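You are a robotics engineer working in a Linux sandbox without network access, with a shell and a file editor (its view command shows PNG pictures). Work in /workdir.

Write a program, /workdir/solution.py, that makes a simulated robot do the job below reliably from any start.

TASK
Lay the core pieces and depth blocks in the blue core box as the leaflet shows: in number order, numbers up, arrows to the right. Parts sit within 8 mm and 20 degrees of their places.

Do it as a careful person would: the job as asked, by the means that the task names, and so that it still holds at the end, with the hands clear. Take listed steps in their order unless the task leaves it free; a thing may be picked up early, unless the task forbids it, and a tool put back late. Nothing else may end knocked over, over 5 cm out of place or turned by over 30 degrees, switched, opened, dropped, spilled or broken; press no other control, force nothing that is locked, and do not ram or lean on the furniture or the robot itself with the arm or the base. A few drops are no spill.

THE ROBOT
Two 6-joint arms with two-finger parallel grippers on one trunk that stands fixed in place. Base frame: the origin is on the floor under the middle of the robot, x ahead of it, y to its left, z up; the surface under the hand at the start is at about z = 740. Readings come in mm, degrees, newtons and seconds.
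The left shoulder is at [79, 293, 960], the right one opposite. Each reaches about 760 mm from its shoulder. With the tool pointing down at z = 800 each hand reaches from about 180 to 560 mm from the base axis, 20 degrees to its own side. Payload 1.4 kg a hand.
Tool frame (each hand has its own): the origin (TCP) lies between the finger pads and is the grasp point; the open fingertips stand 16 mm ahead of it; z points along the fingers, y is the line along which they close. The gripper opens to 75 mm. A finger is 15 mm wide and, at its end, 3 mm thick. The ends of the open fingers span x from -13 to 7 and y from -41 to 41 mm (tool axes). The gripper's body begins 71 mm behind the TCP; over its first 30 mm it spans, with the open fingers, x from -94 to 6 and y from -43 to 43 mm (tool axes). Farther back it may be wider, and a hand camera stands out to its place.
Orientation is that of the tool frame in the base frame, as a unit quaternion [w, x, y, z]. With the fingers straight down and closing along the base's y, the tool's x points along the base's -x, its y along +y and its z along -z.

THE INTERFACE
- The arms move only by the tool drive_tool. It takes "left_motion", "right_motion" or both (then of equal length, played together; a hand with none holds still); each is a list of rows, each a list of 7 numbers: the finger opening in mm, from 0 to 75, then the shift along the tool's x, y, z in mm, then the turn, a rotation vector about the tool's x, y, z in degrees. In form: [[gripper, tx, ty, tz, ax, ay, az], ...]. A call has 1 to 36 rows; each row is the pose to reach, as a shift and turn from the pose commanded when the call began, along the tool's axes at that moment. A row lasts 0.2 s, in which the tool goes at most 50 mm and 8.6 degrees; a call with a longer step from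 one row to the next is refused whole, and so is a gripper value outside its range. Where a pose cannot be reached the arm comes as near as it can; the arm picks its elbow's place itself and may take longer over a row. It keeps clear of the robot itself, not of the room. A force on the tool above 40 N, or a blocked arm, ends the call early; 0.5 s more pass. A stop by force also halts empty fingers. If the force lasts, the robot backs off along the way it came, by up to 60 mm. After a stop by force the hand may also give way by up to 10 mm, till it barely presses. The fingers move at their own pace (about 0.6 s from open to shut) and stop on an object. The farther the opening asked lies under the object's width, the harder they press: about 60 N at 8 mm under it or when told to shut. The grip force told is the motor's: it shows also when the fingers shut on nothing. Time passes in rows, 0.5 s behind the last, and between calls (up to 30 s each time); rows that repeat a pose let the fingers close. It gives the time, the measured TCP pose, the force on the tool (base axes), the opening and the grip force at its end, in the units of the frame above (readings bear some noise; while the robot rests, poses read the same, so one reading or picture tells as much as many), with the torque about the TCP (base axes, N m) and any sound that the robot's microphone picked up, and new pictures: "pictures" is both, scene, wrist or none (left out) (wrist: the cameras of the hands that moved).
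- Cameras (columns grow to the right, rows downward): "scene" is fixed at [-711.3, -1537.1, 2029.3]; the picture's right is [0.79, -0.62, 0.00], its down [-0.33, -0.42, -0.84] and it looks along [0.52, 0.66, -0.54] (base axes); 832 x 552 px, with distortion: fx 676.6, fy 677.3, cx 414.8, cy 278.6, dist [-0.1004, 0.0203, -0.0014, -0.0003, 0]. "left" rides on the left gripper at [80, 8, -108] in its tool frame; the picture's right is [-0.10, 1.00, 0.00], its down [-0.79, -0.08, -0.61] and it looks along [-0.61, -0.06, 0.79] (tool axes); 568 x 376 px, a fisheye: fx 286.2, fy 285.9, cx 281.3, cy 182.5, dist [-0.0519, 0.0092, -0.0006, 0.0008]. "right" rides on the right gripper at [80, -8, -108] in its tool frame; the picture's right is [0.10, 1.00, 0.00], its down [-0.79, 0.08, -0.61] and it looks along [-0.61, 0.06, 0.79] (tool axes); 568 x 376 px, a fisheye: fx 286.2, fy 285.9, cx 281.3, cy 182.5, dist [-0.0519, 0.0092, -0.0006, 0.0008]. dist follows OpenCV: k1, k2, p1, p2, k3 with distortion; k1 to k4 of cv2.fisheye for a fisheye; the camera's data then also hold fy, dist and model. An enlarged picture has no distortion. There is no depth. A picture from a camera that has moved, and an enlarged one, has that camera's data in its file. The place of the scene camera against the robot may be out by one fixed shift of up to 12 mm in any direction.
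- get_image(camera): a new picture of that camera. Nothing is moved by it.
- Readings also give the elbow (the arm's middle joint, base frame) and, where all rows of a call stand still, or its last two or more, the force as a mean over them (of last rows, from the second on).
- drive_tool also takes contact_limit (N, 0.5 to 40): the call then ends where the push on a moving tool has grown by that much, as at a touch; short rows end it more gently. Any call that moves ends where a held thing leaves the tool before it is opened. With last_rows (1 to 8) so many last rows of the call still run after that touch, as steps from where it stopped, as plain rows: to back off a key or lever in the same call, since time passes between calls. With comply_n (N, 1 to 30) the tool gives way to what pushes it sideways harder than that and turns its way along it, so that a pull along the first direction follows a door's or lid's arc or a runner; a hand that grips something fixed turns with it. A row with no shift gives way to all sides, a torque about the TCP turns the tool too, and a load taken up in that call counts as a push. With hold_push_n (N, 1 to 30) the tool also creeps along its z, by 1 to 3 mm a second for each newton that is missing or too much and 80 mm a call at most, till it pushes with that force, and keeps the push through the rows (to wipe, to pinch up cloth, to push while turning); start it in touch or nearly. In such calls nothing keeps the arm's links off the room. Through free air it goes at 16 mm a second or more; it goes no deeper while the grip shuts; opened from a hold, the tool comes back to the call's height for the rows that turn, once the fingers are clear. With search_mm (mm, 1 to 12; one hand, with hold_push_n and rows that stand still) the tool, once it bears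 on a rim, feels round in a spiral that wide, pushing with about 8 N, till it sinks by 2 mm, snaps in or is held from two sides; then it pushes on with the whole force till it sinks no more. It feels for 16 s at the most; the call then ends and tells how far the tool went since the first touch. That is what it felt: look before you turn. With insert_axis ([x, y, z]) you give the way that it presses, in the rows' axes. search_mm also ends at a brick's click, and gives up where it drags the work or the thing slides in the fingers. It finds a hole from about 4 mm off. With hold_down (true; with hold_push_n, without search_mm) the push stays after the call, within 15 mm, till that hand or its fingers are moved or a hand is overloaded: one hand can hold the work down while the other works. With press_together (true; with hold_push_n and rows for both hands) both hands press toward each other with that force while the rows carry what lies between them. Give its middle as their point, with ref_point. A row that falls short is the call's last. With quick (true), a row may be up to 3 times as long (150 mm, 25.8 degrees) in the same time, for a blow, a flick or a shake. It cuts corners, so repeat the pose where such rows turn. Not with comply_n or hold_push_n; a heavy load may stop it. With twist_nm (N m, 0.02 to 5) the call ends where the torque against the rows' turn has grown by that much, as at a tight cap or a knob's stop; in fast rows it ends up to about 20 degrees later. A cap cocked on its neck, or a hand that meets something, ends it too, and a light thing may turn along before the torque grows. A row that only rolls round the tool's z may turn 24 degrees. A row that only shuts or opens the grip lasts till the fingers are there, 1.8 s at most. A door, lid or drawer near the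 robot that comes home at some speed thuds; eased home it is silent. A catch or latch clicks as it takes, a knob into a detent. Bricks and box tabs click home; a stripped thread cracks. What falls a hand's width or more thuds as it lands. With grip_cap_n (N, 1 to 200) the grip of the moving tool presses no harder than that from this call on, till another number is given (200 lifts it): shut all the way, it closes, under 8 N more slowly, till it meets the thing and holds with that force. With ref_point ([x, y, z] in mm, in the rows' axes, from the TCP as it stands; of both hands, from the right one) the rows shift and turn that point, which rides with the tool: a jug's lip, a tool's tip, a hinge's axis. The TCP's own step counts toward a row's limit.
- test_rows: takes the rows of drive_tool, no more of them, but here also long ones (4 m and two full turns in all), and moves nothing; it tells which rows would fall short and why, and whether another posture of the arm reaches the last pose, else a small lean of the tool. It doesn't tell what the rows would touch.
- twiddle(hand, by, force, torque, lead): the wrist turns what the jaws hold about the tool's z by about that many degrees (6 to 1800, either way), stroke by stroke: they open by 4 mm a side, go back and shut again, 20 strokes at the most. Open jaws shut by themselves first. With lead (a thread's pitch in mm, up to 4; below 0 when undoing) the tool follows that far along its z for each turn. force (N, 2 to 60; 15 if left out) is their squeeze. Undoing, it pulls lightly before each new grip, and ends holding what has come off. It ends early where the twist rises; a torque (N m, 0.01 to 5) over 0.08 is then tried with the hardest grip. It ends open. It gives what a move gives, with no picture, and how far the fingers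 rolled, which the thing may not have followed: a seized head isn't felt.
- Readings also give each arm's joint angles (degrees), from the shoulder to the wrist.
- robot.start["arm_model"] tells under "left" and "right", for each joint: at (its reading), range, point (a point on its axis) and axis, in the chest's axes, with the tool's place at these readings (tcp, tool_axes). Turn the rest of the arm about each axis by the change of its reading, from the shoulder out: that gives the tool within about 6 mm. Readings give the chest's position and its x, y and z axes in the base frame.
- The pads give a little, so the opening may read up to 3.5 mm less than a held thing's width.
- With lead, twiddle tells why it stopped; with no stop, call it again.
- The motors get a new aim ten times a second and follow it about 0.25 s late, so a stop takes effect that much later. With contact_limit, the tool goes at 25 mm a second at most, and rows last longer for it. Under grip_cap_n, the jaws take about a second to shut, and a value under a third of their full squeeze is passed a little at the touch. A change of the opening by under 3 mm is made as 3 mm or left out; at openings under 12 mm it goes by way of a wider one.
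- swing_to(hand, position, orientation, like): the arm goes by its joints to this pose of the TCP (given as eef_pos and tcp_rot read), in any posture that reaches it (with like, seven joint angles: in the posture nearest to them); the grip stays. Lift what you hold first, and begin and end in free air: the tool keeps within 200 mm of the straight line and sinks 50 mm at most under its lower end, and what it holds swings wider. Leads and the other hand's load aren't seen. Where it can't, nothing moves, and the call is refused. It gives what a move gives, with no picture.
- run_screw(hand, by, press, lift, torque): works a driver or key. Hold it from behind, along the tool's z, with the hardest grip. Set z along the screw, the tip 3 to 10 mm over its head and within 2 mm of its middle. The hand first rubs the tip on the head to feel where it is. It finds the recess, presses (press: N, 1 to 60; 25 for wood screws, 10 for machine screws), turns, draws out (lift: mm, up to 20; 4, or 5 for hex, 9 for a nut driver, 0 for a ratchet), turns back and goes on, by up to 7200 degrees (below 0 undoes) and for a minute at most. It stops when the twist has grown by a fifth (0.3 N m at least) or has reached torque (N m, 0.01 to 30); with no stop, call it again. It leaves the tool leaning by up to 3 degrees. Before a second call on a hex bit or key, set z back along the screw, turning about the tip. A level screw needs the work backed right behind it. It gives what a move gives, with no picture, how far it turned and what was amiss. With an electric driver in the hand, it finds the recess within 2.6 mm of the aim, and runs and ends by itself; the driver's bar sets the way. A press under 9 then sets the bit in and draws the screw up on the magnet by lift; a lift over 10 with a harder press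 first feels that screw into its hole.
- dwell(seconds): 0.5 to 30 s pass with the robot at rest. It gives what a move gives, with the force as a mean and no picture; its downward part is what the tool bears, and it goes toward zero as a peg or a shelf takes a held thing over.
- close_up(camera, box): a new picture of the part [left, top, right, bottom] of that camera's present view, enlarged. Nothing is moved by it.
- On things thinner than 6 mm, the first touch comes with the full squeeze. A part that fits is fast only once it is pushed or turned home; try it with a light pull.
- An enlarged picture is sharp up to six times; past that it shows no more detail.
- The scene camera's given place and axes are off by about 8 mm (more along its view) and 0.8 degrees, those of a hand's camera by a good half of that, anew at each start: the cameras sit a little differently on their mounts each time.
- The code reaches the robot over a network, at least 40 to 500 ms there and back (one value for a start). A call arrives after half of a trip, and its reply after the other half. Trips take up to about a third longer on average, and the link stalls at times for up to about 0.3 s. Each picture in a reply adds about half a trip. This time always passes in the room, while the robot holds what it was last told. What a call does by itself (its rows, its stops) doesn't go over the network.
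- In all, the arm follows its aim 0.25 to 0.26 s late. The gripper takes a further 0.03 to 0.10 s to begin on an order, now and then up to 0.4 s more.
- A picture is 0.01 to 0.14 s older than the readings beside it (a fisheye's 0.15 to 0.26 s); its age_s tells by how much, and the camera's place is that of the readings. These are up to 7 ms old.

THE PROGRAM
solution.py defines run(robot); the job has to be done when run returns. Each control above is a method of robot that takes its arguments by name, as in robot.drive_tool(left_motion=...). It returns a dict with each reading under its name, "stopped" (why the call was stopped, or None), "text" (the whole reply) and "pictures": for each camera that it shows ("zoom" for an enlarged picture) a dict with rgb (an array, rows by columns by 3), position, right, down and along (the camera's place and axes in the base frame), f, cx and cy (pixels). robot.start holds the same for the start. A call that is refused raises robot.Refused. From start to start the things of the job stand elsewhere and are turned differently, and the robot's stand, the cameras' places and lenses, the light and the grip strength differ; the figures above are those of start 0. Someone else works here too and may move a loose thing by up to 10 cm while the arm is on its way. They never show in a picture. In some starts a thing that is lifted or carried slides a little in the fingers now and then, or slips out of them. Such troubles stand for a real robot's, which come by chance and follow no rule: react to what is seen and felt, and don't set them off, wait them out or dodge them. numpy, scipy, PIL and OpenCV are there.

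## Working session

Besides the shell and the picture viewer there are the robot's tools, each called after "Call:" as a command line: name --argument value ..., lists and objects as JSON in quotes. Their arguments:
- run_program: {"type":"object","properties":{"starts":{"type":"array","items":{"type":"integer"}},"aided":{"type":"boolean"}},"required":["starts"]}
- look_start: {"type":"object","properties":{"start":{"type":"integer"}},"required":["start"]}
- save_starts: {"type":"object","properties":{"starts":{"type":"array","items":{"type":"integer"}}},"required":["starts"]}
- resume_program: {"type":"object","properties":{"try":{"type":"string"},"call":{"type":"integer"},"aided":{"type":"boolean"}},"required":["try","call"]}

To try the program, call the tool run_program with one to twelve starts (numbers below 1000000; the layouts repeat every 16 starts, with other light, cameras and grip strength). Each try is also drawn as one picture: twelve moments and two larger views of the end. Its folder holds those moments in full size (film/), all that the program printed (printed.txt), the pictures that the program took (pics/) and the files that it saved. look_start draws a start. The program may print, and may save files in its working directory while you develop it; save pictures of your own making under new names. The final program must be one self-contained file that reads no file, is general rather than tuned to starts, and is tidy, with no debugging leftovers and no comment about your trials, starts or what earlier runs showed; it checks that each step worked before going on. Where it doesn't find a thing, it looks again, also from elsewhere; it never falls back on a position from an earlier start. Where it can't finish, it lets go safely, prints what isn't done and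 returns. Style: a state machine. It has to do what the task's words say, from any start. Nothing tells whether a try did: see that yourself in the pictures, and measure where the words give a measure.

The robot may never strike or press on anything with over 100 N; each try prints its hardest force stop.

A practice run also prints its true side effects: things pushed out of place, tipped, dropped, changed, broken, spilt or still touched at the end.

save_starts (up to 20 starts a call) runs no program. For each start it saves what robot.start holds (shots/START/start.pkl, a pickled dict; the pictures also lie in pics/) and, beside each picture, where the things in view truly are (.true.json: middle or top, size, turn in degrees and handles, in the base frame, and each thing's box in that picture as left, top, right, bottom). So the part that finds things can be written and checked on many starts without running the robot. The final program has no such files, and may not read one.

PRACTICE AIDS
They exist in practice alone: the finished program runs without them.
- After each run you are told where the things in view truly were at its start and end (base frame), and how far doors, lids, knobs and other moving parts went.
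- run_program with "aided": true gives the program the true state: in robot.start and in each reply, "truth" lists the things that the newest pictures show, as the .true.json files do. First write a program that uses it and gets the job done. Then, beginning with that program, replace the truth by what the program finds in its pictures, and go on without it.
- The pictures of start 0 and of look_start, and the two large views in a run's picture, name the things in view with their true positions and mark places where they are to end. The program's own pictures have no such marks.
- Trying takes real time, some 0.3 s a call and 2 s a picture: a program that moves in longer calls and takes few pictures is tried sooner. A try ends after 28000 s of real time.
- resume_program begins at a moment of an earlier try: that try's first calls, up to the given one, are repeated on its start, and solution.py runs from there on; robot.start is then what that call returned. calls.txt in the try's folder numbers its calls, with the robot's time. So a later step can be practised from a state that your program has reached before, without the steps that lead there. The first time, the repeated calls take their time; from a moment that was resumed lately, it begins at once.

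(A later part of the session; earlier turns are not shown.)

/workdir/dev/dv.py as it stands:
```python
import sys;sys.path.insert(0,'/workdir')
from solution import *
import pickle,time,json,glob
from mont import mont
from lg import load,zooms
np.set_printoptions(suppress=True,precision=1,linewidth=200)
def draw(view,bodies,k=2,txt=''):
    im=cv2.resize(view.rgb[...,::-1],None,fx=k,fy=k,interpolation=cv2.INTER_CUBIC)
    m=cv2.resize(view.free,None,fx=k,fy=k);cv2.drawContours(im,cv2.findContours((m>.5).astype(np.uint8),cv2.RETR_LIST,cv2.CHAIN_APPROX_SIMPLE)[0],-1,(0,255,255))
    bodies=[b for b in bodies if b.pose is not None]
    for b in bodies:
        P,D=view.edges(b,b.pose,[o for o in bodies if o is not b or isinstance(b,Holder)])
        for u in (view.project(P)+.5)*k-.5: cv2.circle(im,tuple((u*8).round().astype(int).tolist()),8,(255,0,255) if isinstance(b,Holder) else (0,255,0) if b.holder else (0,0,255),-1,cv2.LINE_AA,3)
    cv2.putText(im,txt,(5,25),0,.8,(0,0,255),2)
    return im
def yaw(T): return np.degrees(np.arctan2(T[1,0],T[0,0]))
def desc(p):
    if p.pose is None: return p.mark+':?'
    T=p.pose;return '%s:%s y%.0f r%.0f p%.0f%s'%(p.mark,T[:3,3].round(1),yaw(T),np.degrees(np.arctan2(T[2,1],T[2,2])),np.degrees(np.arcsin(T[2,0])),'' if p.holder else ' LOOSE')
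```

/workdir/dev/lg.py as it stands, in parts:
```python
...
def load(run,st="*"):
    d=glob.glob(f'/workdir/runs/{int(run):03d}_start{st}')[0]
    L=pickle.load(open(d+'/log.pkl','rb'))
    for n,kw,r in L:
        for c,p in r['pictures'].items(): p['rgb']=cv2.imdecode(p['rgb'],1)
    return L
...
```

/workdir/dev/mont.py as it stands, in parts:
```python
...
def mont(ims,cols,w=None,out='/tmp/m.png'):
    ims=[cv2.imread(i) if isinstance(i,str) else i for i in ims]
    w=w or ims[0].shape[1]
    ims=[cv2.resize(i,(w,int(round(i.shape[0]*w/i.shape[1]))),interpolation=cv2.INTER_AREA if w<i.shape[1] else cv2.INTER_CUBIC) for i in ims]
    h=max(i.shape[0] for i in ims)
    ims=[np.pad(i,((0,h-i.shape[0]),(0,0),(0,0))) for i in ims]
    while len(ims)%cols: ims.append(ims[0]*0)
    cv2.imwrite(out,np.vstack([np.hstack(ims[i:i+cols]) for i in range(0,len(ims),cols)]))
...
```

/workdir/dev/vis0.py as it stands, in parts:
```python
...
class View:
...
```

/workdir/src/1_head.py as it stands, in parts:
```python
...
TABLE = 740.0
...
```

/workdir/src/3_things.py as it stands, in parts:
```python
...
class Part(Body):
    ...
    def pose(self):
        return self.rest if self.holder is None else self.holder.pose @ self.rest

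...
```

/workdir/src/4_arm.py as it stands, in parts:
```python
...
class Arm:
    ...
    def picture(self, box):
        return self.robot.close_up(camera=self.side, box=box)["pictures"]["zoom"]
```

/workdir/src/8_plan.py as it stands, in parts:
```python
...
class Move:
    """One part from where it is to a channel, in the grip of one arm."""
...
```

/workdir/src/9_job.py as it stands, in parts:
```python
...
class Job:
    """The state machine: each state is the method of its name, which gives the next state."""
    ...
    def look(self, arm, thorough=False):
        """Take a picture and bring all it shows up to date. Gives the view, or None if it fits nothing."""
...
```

Call:
run_program --starts '[0,6]'

```text
start 0: the program ran to its end; ended at 68 s after 24 calls; force stops 0; side effects: none; picture: runs/009_start0/film.png
truly, at the start (base frame, mm): core box middle [453.0, -58.0, 770.0], turned -87.0 degrees; green depth block middle [406.0, 217.0, 766.0], turned -90.0 degrees; sandstone core piece middle [474.0, -342.0, 765.0], turned -90.0 degrees; sandstone core piece middle [542.0, 331.0, 765.0], turned 90.0 degrees; sandstone core piece middle [338.0, -454.0, 765.0], turned -90.0 degrees; mudstone core piece middle [338.0, 337.0, 765.0], turned -90.0 degrees; mudstone core piece middle [542.0, -448.0, 765.0], turned 90.0 degrees; mudstone core piece middle [474.0, 222.0, 765.0], turned -90.0 degrees; yellow depth block middle [406.0, -337.0, 766.0], turned -90.0 degrees; limestone core piece middle [406.0, 330.0, 765.0], turned -90.0 degrees; limestone core piece middle [474.0, -450.0, 765.0], turned -90.0 degrees; limestone core piece middle [338.0, 221.0, 765.0], turned 90.0 degrees; shale core piece middle [542.0, -333.0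, 765.0], turned -90.0 degrees; orange depth block middle [474.0, 333.0, 766.0], turned -90.0 degrees; shale core piece middle [338.0, -332.0, 765.0], turned 90.0 degrees; shale core piece middle [542.0, 222.0, 765.0], turned -90.0 degrees
truly, at the end (base frame, mm): core box middle [453.0, -58.0, 770.0], turned -87.0 degrees; green depth block middle [406.0, 217.0, 766.0], turned -90.0 degrees; sandstone core piece middle [474.0, -342.0, 765.0], turned -90.0 degrees; sandstone core piece middle [542.0, 331.0, 765.0], turned 90.0 degrees; sandstone core piece middle [338.0, -454.0, 765.0], turned -90.0 degrees; mudstone core piece middle [338.0, 337.0, 765.0], turned -90.0 degrees; mudstone core piece middle [542.0, -448.0, 765.0], turned 90.0 degrees; mudstone core piece middle [474.0, 222.0, 765.0], turned -90.0 degrees; yellow depth block middle [406.0, -337.0, 766.0], turned -90.0 degrees; limestone core piece middle [406.0, 330.0, 765.0], turned -90.0 degrees; limestone core piece middle [474.0, -450.0, 765.0], turned -90.0 degrees; limestone core piece middle [338.0, 221.0, 765.0], turned 90.0 degrees; shale core piece middle [542.0, -333.0, 765.0], turned -90.0 degrees; orange depth block middle [474.0, 333.0, 766.0], turned -90.0 degrees; shale core piece middle [338.0, -332.0, 765.0], turned 90.0 degrees; shale core piece middle [542.0, 222.0, 765.0], turned -90.0 degrees
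; 12:[540.9 209.7 766.2] y-90 r-4 p-0 LOOSE
   look 10 left [0.78, 0.73] [ 0.1  0.6 -0.4] 1.2s  12.0:[397.5 214.5 765. ] y-90 r-1 p-0; 4:[329.7 330.7 765. ] y-90 r2 p-0; 6:[473.4 213.4 767.5] y-90 r22 p3 LOOSE; 12:[539.2 214.4 769.8] y-90 r20 p0 LOOSE
   look 12 left [0.78] [ 0.4 -0.6 -0.7] 1.0s  2:[532.7 331.1 765. ] y90 r0 p-0; 7:[396.7 330.9 765. ] y-90 r-0 p-0; 12.7:[464.8 330.9 765. ] y-90 r-0 p-0
   look 17 right [0.85, 0.84] [ 0.2  0.6 -0.5] 0.5s  1:[ 468.7 -315.8  766.2] y90 r4 p2 LOOSE
   look 22 right [0.9, 0.73] [0.  0.3 0.2] 1.3s  3:[ 333.2 -453.9  765. ] y-90 r1 p-0; 5:[ 537.1 -453.2  765. ] y90 r-0 p0; 12.4:[ 400.8 -337.8  765. ] y-89 r-0 p0; 9:[ 211.6 -407.2  765.8] y-91 r27 p-2 LOOSE; 10:[ 536.6 -336.9  765. ] y-90 r-2 p-0; 12.9:[ 401.2 -453.5  765. ] y-89 r0 p-0
   look 24 right [0.94, 0.83] [ 0.1 -0.8  0.3] 1.1s  1:[ 468.6 -319.1  765. ] y90 r0 p-0; 11:[ 332.6 -338.1  765. ] y90 r-1 p0
24 t=68 SURVEY>CHOOSE  (6.9s)
12.0:[398.5 218.  765. ] y-90 r-0 p-1 [-125.1 -102.1   -4.3   -0.2    1.    -3.1]
1:[ 468.6 -319.1  765. ] y90 r0 p-0 [370.1 -63.8  -4.3   0.    0.7 176.9]
2:[533.8 334.2 765. ] y90 r0 p-0 [-355.1   39.9   -4.3    0.     0.7  176.9]
3:[ 333.  -454.1  765. ] y-90 r1 p-0 [ 338.6 -207.1   -4.3    1.1   -0.    -3.1]
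4:[329.8 333.3 765. ] y-90 r-0 p0 [-524.1 -163.8   -4.3   -0.4    0.    -3.1]
5:[ 537. -453.  765.] y90 r-0 p0 [523.3  64.5  -4.3   0.   -0.4 176.9]
6:[472.5 214.1 766.8] y-92 r22 p4 LOOSE [-219.5   39.6   -2.5   21.6   -4.5   -4.3]
12.4:[ 400.5 -337.5  765. ] y-89 r0 p-0 [283.6 -64.8  -4.3   0.2   0.5  -2.8]
7:[397.9 333.5 765. ] y-90 r-0 p-0 [-446.7  -27.9   -4.3   -0.1    0.    -3.1]
8:? 
9:[ 211.6 -407.2  765.8] y-91 r27 p-2 LOOSE [ 463.7 -189.6   -3.5   27.4    0.5   -4.6]
10:[ 536.5 -336.8  765. ] y-90 r-1 p-0 [344.2 139.   -4.3  -1.1   0.   -3.2]
12.7:[466.  333.7 765. ] y-90 r-0 p-0 [-373.6  108.1   -4.3    0.     0.2   -3. ]
11:[ 332.6 -338.1  765. ] y90 r-1 p0 [232.5 -64.7  -4.3   0.   -1.3 176.8]
12:[538.8 215.8 769.1] y-90 r20 p1 LOOSE [-380.3  173.8   -0.2   19.8   -1.9   -3.5]
12.9:[ 401.2 -453.1  765. ] y-90 r-0 p-1 [238.   -3.   -4.3  -0.1   1.2  -3.2]
[(array([445.4, -58.3]), np.float64(-86.6)), (array([432.1, 275.6]), np.float64(-89.8)), (array([ 434.8, -395.4]), np.float64(-89.8))]
[array([-0.1,  0.7,  0.4,  2.1,  0.5,  1.4,  2.5,  0.6, -2.4, -0.1, -1. , -0.7, -1.6, -7.5, -0.1, -0.3, -0.5]), array([-0.1,  0.5,  0.4,  0.8, -0.5,  0.9, -1.4, -1.5, -2.8, -0.1, -0.8, -1.1,  0.8,  2.4, -0. , -0.1, -0.4])]

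start 6: the program ran to its end; ended at 72 s after 25 calls; force stops 0; side effects: none; picture: runs/009_start6/film.png
truly, at the start (base frame, mm): core box middle [506.0, 36.0, 770.0], turned -89.0 degrees; green depth block middle [456.0, 317.0, 766.0], turned -90.0 degrees; sandstone core piece middle [524.0, -242.0, 765.0], turned -90.0 degrees; sandstone core piece middle [592.0, 431.0, 765.0], turned 90.0 degrees; sandstone core piece middle [388.0, -354.0, 765.0], turned -90.0 degrees; mudstone core piece middle [388.0, 437.0, 765.0], turned -90.0 degrees; mudstone core piece middle [592.0, -348.0, 765.0], turned 90.0 degrees; mudstone core piece middle [524.0, 322.0, 765.0], turned -90.0 degrees; yellow depth block middle [456.0, -237.0, 766.0], turned -90.0 degrees; limestone core piece middle [456.0, 430.0, 765.0], turned -90.0 degrees; limestone core piece middle [524.0, -350.0, 765.0], turned -90.0 degrees; limestone core piece middle [388.0, 321.0, 765.0], turned 90.0 degrees; shale core piece middle [592.0, -233.0, 765.0], turned -90.0 degrees; orange depth block middle [524.0, 433.0, 766.0], turned -90.0 degrees; shale core piece middle [388.0, -232.0, 765.0], turned 90.0 degrees; shale core piece middle [592.0, 322.0, 765.0], turned -90.0 degrees
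truly, at the end (base frame, mm): core box middle [506.0, 36.0, 770.0], turned -89.0 degrees; green depth block middle [456.0, 317.0, 766.0], turned -90.0 degrees; sandstone core piece middle [524.0, -242.0, 765.0], turned -90.0 degrees; sandstone core piece middle [592.0, 431.0, 765.0], turned 90.0 degrees; sandstone core piece middle [388.0, -354.0, 765.0], turned -90.0 degrees; mudstone core piece middle [388.0, 437.0, 765.0], turned -90.0 degrees; mudstone core piece middle [592.0, -348.0, 765.0], turned 90.0 degrees; mudstone core piece middle [524.0, 322.0, 765.0], turned -90.0 degrees; yellow depth block middle [456.0, -237.0, 766.0], turned -90.0 degrees; limestone core piece middle [456.0, 430.0, 765.0], turned -90.0 degrees; limestone core piece middle [524.0, -350.0, 765.0], turned -90.0 degrees; limestone core piece middle [388.0, 321.0, 765.0], turned 90.0 degrees; shale core piece middle [592.0, -233.0, 765.0], turned -90.0 degrees; orange depth block middle [524.0, 433.0, 766.0], turned -90.0 degrees; shale core piece middle [388.0, -232.0, 765.0], turned 90.0 degrees; shale core piece middle [592.0, 322.0, 765.0], turned -90.0 degrees
   look 5 left [0.79] [-0.2 -0.4 -0.1] 0.8s BOX MOVED [1.2 5.9 0.  0.  0.  1.7] 6:[533.2 317.6 764.9] y-93 r-2 p0 LOOSE; 10:[ 577.4 -238.6  766.3] y-95 r-4 p0 LOOSE; 12:[597.2 312.1 766.6] y-91 r-4 p0 LOOSE
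   look 10 left [0.77, 0.73] [ 0.1 -0.3 -0.6] 1.2s  12.0:[453.3 316.5 765. ] y-90 r-0 p-1; 4:[384.5 432.  765. ] y-90 r2 p-0; 6:[531.9 316.1 766.5] y-89 r29 p4 LOOSE; 7:[452.6 432.6 765. ] y-90 r0 p0; 9:[385.2 315.9 765. ] y90 r-1 p-0; 12:[595.  317.4 769.9] y-90 r20 p1 LOOSE
   look 13 left [0.81] [ 0.4 -0.2 -0.5] 1.2s  2:[588.6 433.3 765. ] y90 r1 p0
   look 18 right [0.75, 0.71] [ 0.2 -0.3 -0.2] 0.3s  
   look 23 right [0.69] [-0.1  0.5 -1.1] 1.4s  1:[ 515.7 -240.3  765. ] y-90 r1 p-0; 3:[ 379.6 -355.9  764.9] y-90 r-1 p-0; 5:[ 583.2 -356.3  764.9] y90 r-2 p0; 12.4:[ 447.8 -240.4  765. ] y-89 r-0 p-1; 10:[ 583.7 -239.9  764.9] y-90 r-2 p-0; 12.9:[ 447.3 -356.5  765. ] y-90 r-0 p0
   look 25 right [0.91, 0.77] [ 0.7 -0.6 -0.4] 1.0s  11:[ 379.5 -242.   765. ] y90 r0 p0
25 t=71 SURVEY>CHOOSE  (7.1s)
12.0:[448.8 313.9 765. ] y-91 r-1 p-0 [-129.9 -113.7   -4.3   -0.8    0.4   -2.4]
1:[ 515.6 -242.2  765. ] y-90 r1 p0 [382.5 -60.   -4.3   0.6  -0.   -1.5]
2:[585.3 429.3 765. ] y90 r1 p0 [-364.2   25.4   -4.3    0.     1.   178.4]
3:[ 379.2 -357.8  765. ] y-90 r1 p0 [ 336.6 -199.1   -4.3    1.5   -0.    -1.5]
4:[381.3 429.9 765. ] y-90 r-0 p0 [-527.4 -178.5   -4.3   -0.5    0.    -1.5]
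5:[ 583.2 -358.   765. ] y90 r0 p-0 [515.3  72.9  -4.3  -0.1   0.7 178.6]
6:[531.1 314.9 766.3] y-88 r29 p4 LOOSE [-231.7   36.6   -3.    29.    -4.     1.9]
12.4:[ 447.4 -241.9  765. ] y-89 r0 p-0 [279.7 -60.2  -4.3   0.    0.3  -0.8]
7:[449.4 429.6 765. ] y-90 r-0 p-0 [-451.8  -42.5   -4.3   -0.1    0.    -1.5]
8:? 
9:[380.9 313.8 765. ] y90 r-1 p-0 [-155.6  -45.6   -4.3   -0.    -1.4  178.5]
10:[ 583.4 -242.   765. ] y-90 r-2 p0 [336.3 143.8  -4.3  -2.5   0.   -1.5]
12.7:? 
11:[ 379.5 -242.   765. ] y90 r0 p0 [230.5 -60.   -4.3   0.    0.6 178.5]
12:[594.5 320.3 770. ] y-89 r19 p-1 LOOSE [-398.6  168.     0.7   19.1    0.8   -0. ]
12.9:[ 447.3 -357.3  765. ] y-90 r-0 p-1 [234.1   5.   -4.3  -0.2   1.1  -1.6]
[(array([497.6,  31.6]), np.float64(-88.7)), (array([483.1, 371.4]), np.float64(-90.2)), (array([ 481.3, -300.1]), np.float64(-90.2))]
[array([ 0.5,  0.5,  0. ,  0.5,  0.6,  3.7, -4.4,  0.9, -1.6, -0.1, -0.7, -2.9,  1.7, -4. , -0.1,  0.3, -0.2]), array([-0. ,  0.7,  0.6,  3.1,  1. , -1.1,  4.9, -0.8, -1.8, -0.1, -0.8, -1.3,  6.3, -7.7,  0.1,  0.4,  0.5])]
```

```bash
cd /workdir/dev; cat lg.py mont.py; sed -n 1,60p vis0.py; cat > rp.py <<'E'
from dv import *
class R: pass
def restore(run,call):
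    """Job as it was before the look whose picture is that call."""
    L=load(run) if isinstance(run,str) else run[0]; N=pickle.load(open(f'/workdir/runs/{run}/notes.pkl','rb')) if isinstance(run,str) else run[1]
    n=[n for n in N if n[0]<=call][-1]
    r=R();r.start=L[0][2];job=Job(r);s=job.site
    s.state,s.covariance=n[2].copy(),n[3].copy();s.found=[s.holders[i] for i in n[4]]
    for a in job.arms:
        a.reply=[x[2] for x in L[:call] if 'left_eef_pos' in x[2]][-1];a.error=s.state[s.slots[a]];a.knows_fingers=s.covariance[s.slots[a][12],s.slots[a][12]]<4
        a.picture=lambda box:L[call][2]['pictures']['zoom']
    for h in s.found:
        x,y,w=s.state[s.slots[h]];h.pose=pose((x,y,TABLE),(0,0,w))
    for p,(rest,h) in zip(job.parts,n[5]): p.rest=rest;p.holder=None if h is None else s.holders[h]
    arm=job.arms[n[1]=='right']
    if n[6] is not None:
        job.holding=True;job.part=job.parts[n[6][0]];job.move=Move(0,arm,n[6][1],42,None,None,True)
    return job,arm,n[7]
def both(run): return load(run),pickle.load(open(f'/workdir/runs/{run}/notes.pkl','rb'))
if __name__=='__main__':
    run=both(sys.argv[1]);ims=[]
    for c in map(int,sys.argv[2:]):
        job,arm,(a,k)=restore(run,c);before={p:desc(p) for p in job.parts};t=time.time();v=job.look(arm,*a,**k)
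        print(c,'FAIL' if v is None else np.round(list(v.shares.values()),2).tolist(),'%.1fs'%(time.time()-t),'; '.join(desc(p) for p in job.parts if p.sighted_in is not None or (p.pose is None and before[p]!=desc(p))))
        if v is None: v=View(arm,arm.picture(0))
        ims.append(draw(v,job.site.found+job.parts,2 if len(sys.argv)<5 else 1.25,str(c)))
    mont(ims,1 if len(sys.argv)<5 else 2)
E
python rp.py 009_start0 5 10 12 17 22 24
```

```text
import pickle,cv2,numpy as np,glob
def load(run,st="*"):
    d=glob.glob(f'/workdir/runs/{int(run):03d}_start{st}')[0]
    L=pickle.load(open(d+'/log.pkl','rb'))
    for n,kw,r in L:
        for c,p in r['pictures'].items(): p['rgb']=cv2.imdecode(p['rgb'],1)
    return L
def zooms(L):
    out=[];last=L[0][2]
    for i,(n,kw,r) in enumerate(L):
        if 'left_eef_pos' in r: last=r
        if n=='close_up': out.append(dict(r['pictures']['zoom'],hand=kw['camera'],box=kw['box'],state=last,i=i))
    return out
import sys,cv2,numpy as np
def mont(ims,cols,w=None,out='/tmp/m.png'):
    ims=[cv2.imread(i) if isinstance(i,str) else i for i in ims]
    w=w or ims[0].shape[1]
    ims=[cv2.resize(i,(w,int(round(i.shape[0]*w/i.shape[1]))),interpolation=cv2.INTER_AREA if w<i.shape[1] else cv2.INTER_CUBIC) for i in ims]
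    h=max(i.shape[0] for i in ims)
    ims=[np.pad(i,((0,h-i.shape[0]),(0,0),(0,0))) for i in ims]
    while len(ims)%cols: ims.append(ims[0]*0)
    cv2.imwrite(out,np.vstack([np.hstack(ims[i:i+cols]) for i in range(0,len(ims),cols)]))
if __name__=='__main__':
    mont(sys.argv[3:],int(sys.argv[1]),int(sys.argv[2]))
from kin import *
from scipy.ndimage import gaussian_filter1d
def apply(T,P): return P@T[:3,:3].T+T[:3,3]
def unit(v): return v/np.linalg.norm(v,axis=-1,keepdims=True)
class Bar:
    """convex section (y,z) counter-clockwise, extruded along x between two upright, slanted planes"""
    def __init__(s,section,x0,x1,s0=0,s1=0,step=5,n=None):
        S=np.array(section,float); k=len(S)
        A=np.c_[x0+s0*S[:,0],S]; B=np.c_[x1+s1*S[:,0],S]
        d=np.roll(S,-1,0)-S
        N=np.vstack([unit(np.c_[np.zeros(k),d[:,1],-d[:,0]]),unit(np.array([[-1,s0,0],[1,-s1,0]],float))])
        s.normal=N; s.offset=(N*np.vstack([A,A[0],B[0]])).sum(1); s.corners=np.vstack([A,B])
        E=[]
        for i in range(k):
            j=(i+1)%k
            E+=[(A[i],B[i],(i-1)%k,i),(A[i],A[j],i,k),(B[i],B[j],i,k+1)]
        P=[];D=[];F=[];s.n=n or [max(1,round(np.linalg.norm(b-a)/step)) for a,b,_,_ in E]
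        for (a,b,f,g),m in zip(E,s.n):
            P.append(a+(b-a)*((np.arange(m)+.5)/m)[:,None]); D+=[unit(b-a)]*m; F+=[(f,g)]*m
        s.P=np.vstack(P); s.D=np.array(D); s.F=np.array(F)
        s.crease=(N[s.F[:,0]]*N[s.F[:,1]]).sum(1)<0.9
    def edges(s,eye):
        front=(s.normal@eye>s.offset)[s.F]
        return (front[:,0]!=front[:,1])|(front[:,0]&s.crease)
    def hides(s,eye,P,grow):
        num=s.offset+grow-s.normal@eye; den=(P-eye)@s.normal.T
        t=num/np.where(abs(den)<1e-9,1e-9,den)
        enter=np.where(den<0,t,0).max(1); leave=np.where(den<0,1,t).min(1)
        return enter<np.minimum(leave,1)
def rect(y0,y1,z0,z1): return [(y0,z0),(y1,z0),(y1,z1),(y0,z1)]
def rib(y,top,foot,z0,z1): return [(y-foot,z0),(y+foot,z0),(y+top,z1),(y-top,z1)]
def halfrib(y,sg,top,foot,z0,z1):
    return [(y,z0),(y+foot,z0),(y+top,z1),(y,z1)] if sg>0 else [(y-foot,z0),(y,z0),(y,z1),(y-top,z1)]
def circle(r,a0=0,a1=360,n=48):
    a=np.radians(np.arange(a0,a1,360/n)); return np.c_[r*np.cos(a),r*np.sin(a)]
G0=dict(L=179.5,Li=167.5,yf=-111,yfi=-99,yb=111,ybi=105,he=30,hf=24,hb=60,hr=18,zf=4,top=8,foot=21,yr=3,
        tL=125,tW=139,trim=2.5,th=20,thr=18,ttop=8,tfoot=21,tzf=4,r=21,bw=21,bh=23,bl=12)
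def box_bars(g):
    L,Li=g['L'],g['Li']; a=(g['top'],g['foot'],g['zf'],g['hr'])
    return [(rect(g['yf'],g['yfi'],0,g['hf']),-L,L),(rect(g['ybi'],g['yb'],0,g['hb']),-L,L),
      (rect(g['yfi'],g['ybi'],0,g['he']),-L,-Li),(rect(g['yfi'],g['ybi'],0,g['he']),Li,L),
      (rib(g['yr']-34,*a),-Li,Li),(rib(g['yr']+34,*a),-Li,Li),(halfrib(g['yr']-102,1,*a),-Li,Li),(halfrib(g['yr']+102,-1,*a),-Li,Li)]
def tray_bars(g,k='trayR'):
    L,W,t,h=g['tL'],g['tW'],g['trim'],g['th']; a=(g['ttop'],g['tfoot'],g['tzf'],g['thr']);Li=L-t
    return [(rect(-W,t-W,0,h),-L,L),(rect(W-t,W,0,h),-L,L),(rect(t-W,W-t,0,h),-L,-Li),(rect(t-W,W-t,0,h),Li,L)]+[(rib(y,*a),-Li,Li) for y in (-68,0,68)]+[(halfrib(-136,1,*a),-Li,Li),(halfrib(136,-1,*a),-Li,Li)]
# name: (rock, row, x0, x1, s0, s1)
PL={'green':('green',0,-165.5,-141.5,0,0),'1':('sandstone',0,-139.5,-77.3,0,.404),'2':('sandstone',0,-75.3,12.6,.404,-.268),'3':('sandstone',0,14.6,85.2,-.268,.344),'4':('mudstone',0,87.2,165.5,.344,0),
'5':('mudstone',1,-165.5,-82,0,-.424),'6':('mudstone',1,-80,-21.5,-.424,0),'yellow':('yellow',1,-19.5,4.5,0,0),'7':('limestone',1,6.5,99,0,.306),'8':('limestone',1,101,165.5,.306,0),
'9':('limestone',2,-165.5,-93,0,-.344),'10':('shale',2,-91,-30.5,-.344,0),'orange':('orange',2,-28.5,-4.5,0,0),'11':('shale',2,-2.5,83,0,.445),'12':('shale',2,85,139.5,.445,0),'pink':('pink',2,141.5,165.5,0,0)}
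SIZE={'1':71,'2':103,'3':84,'4':87,'5':93,'6':67,'7':99,'8':72,'9':81,'10':68,'11':96,'12':64}
for k,v in PL.items():
    if k.isdigit(): G0['l'+k]=v[3]-v[2];G0['a'+k]=v[4];G0['b'+k]=v[5]
def part_bars(k,g):
    if k.isdigit(): return [(circle(g['r']),-g['l'+k]/2,g['l'+k]/2,g['a'+k],g['b'+k])]
    return [(np.vstack([circle(g['bw'],180,361,24),[(g['bw'],g['bh']),(-g['bw'],g['bh'])]]),-g['bl'],g['bl'])]
class Body:
    def __init__(s,name,bars,T,step=5):
        s.name=name;s.T=T;s.bars=[Bar(*b,step=step) for b in bars]
    def hides(s,eye,P,grow):
        I=inv(s.T);e=apply(I,eye);Q=apply(I,P)Traceback (most recent call last):
  File "/workdir/dev/rp.py", line 21, in <module>
    run=both(sys.argv[1]);ims=[]
  File "/workdir/dev/rp.py", line 19, in both
    def both(run): return load(run),pickle.load(open(f'/workdir/runs/{run}/notes.pkl','rb'))
                          ~~~~^^^^^
  File "/workdir/dev/lg.py", line 3, in load
    d=glob.glob(f'/workdir/runs/{int(run):03d}_start{st}')[0]
                                 ~~~^^^^^
ValueError: invalid literal for int() with base 10: '009_start0'
```

```bash
cd /workdir/dev; sed -i "s/    d=glob.glob(f'\/workdir\/runs\/{int(run):03d}_start{st}')\[0\]/    d='\/workdir\/runs\/'+run if 'start' in str(run) else glob.glob(f'\/workdir\/runs\/{int(run):03d}_start{st}')[0]/" lg.py; python rp.py 009_start0 5 10 12 17 22 24; ls ../runs/009_start0 ../runs/009_start0/pics; head -20 ../runs/009_start0/printed.txt
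```

```text
5 [0.79] 0.8s 6:[475.4 212.3 765. ] y-91 r-2 p-0 LOOSE; 10:[ 532.3 -340.9  765.5] y-91 r-1 p-0 LOOSE; 12:[540.9 209.7 766.2] y-90 r-4 p-0 LOOSE
10 [0.78, 0.73] 1.2s 12.0:[397.5 214.5 765. ] y-90 r-1 p-0; 4:[329.7 330.7 765. ] y-90 r2 p-0; 6:[473.4 213.4 767.5] y-90 r22 p3 LOOSE; 12:[539.2 214.4 769.8] y-90 r20 p0 LOOSE
12 [0.78] 1.2s 12.0:[396.9 215.5 765. ] y-90 r-0 p-1; 2:[532.7 331.1 765. ] y90 r0 p-0; 4:[328.7 330.9 765. ] y-90 r-0 p0; 6:[472.5 214.1 766.8] y-92 r22 p4 LOOSE; 7:[396.7 330.9 765. ] y-90 r-0 p-0; 12.7:[464.8 330.9 765. ] y-90 r-0 p-0; 12:[538.8 215.8 769.1] y-90 r20 p1 LOOSE
17 [0.85, 0.84] 0.7s 1:[ 468.7 -315.8  766.2] y90 r4 p2 LOOSE
22 [0.9, 0.73] 1.2s 3:[ 333.2 -453.9  765. ] y-90 r1 p-0; 5:[ 537.1 -453.2  765. ] y90 r-0 p0; 12.4:[ 400.8 -337.8  765. ] y-89 r-0 p0; 9:[ 211.6 -407.2  765.8] y-91 r27 p-2 LOOSE; 10:[ 536.6 -336.9  765. ] y-90 r-2 p-0; 12.9:[ 401.2 -453.5  765. ] y-89 r0 p-0
24 [0.94, 0.83] 0.9s 1:[ 468.6 -319.1  765. ] y90 r0 p-0; 3:[ 333.  -454.1  765. ] y-90 r1 p-0; 12.4:[ 400.5 -337.5  765. ] y-89 r0 p-0; 10:[ 536.5 -336.8  765. ] y-90 r-1 p-0; 11:[ 332.6 -338.1  765. ] y90 r-1 p0; 12.9:[ 401.2 -453.1  765. ] y-90 r-0 p-1
../runs/009_start0:
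calls.txt
film
film.png
log.pkl
notes.pkl
pics
printed.txt
solution.py

../runs/009_start0/pics:
000_left.json
000_left.png
000_right.json
000_right.png
000_scene.json
000_scene.png
004_zoom.json
004_zoom.png
006_zoom.json
006_zoom.png
007_zoom.json
007_zoom.png
011_zoom.json
011_zoom.png
014_zoom.json
014_zoom.png
017_zoom.json
017_zoom.png
022_zoom.json
022_zoom.png
024_zoom.json
024_zoom.png
025_zoom.json
025_zoom.png
028_zoom.json
028_zoom.png
031_zoom.json
031_zoom.png
033_zoom.json
033_zoom.png
   look 5 left [0.79] [ 0.1  0.  -0.3] 0.7s BOX MOVED [ 4.8 -0.8  0.   0.   0.   0.9] 6:[475.4 212.3 765. ] y-91 r-2 p-0 LOOSE; 10:[ 532.3 -340.9  765.5] y-91 r-1 p-0 LOOSE; 12:[540.9 209.7 766.2] y-90 r-4 p-0 LOOSE
   look 10 left [0.78, 0.73] [ 0.1  0.6 -0.4] 1.2s  12.0:[397.5 214.5 765. ] y-90 r-1 p-0; 4:[329.7 330.7 765. ] y-90 r2 p-0; 6:[473.4 213.4 767.5] y-90 r22 p3 LOOSE; 12:[539.2 214.4 769.8] y-90 r20 p0 LOOSE
   look 12 left [0.78] [ 0.4 -0.6 -0.7] 1.0s  2:[532.7 331.1 765. ] y90 r0 p-0; 7:[396.7 330.9 765. ] y-90 r-0 p-0; 12.7:[464.8 330.9 765. ] y-90 r-0 p-0
   look 17 right [0.85, 0.84] [ 0.2  0.6 -0.5] 0.5s  1:[ 468.7 -315.8  766.2] y90 r4 p2 LOOSE
   look 22 right [0.9, 0.73] [0.  0.3 0.2] 1.3s  3:[ 333.2 -453.9  765. ] y-90 r1 p-0; 5:[ 537.1 -453.2  765. ] y90 r-0 p0; 12.4:[ 400.8 -337.8  765. ] y-89 r-0 p0; 9:[ 211.6 -407.2  765.8] y-91 r27 p-2 LOOSE; 10:[ 536.6 -336.9  765. ] y-90 r-2 p-0; 12.9:[ 401.2 -453.5  765. ] y-89 r0 p-0
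   look 24 right [0.94, 0.83] [ 0.1 -0.8  0.3] 1.1s  1:[ 468.6 -319.1  765. ] y90 r0 p-0; 11:[ 332.6 -338.1  765. ] y90 r-1 p0
24 t=68 SURVEY>CHOOSE  (6.9s)
12.0:[398.5 218.  765. ] y-90 r-0 p-1 [-125.1 -102.1   -4.3   -0.2    1.    -3.1]
1:[ 468.6 -319.1  765. ] y90 r0 p-0 [370.1 -63.8  -4.3   0.    0.7 176.9]
2:[533.8 334.2 765. ] y90 r0 p-0 [-355.1   39.9   -4.3    0.     0.7  176.9]
3:[ 333.  -454.1  765. ] y-90 r1 p-0 [ 338.6 -207.1   -4.3    1.1   -0.    -3.1]
4:[329.8 333.3 765. ] y-90 r-0 p0 [-524.1 -163.8   -4.3   -0.4    0.    -3.1]
5:[ 537. -453.  765.] y90 r-0 p0 [523.3  64.5  -4.3   0.   -0.4 176.9]
6:[472.5 214.1 766.8] y-92 r22 p4 LOOSE [-219.5   39.6   -2.5   21.6   -4.5   -4.3]
12.4:[ 400.5 -337.5  765. ] y-89 r0 p-0 [283.6 -64.8  -4.3   0.2   0.5  -2.8]
7:[397.9 333.5 765. ] y-90 r-0 p-0 [-446.7  -27.9   -4.3   -0.1    0.    -3.1]
8:? 
9:[ 211.6 -407.2  765.8] y-91 r27 p-2 LOOSE [ 463.7 -189.6   -3.5   27.4    0.5   -4.6]
10:[ 536.5 -336.8  765. ] y-90 r-1 p-0 [344.2 139.   -4.3  -1.1   0.   -3.2]
12.7:[466.  333.7 765. ] y-90 r-0 p-0 [-373.6  108.1   -4.3    0.     0.2   -3. ]
```

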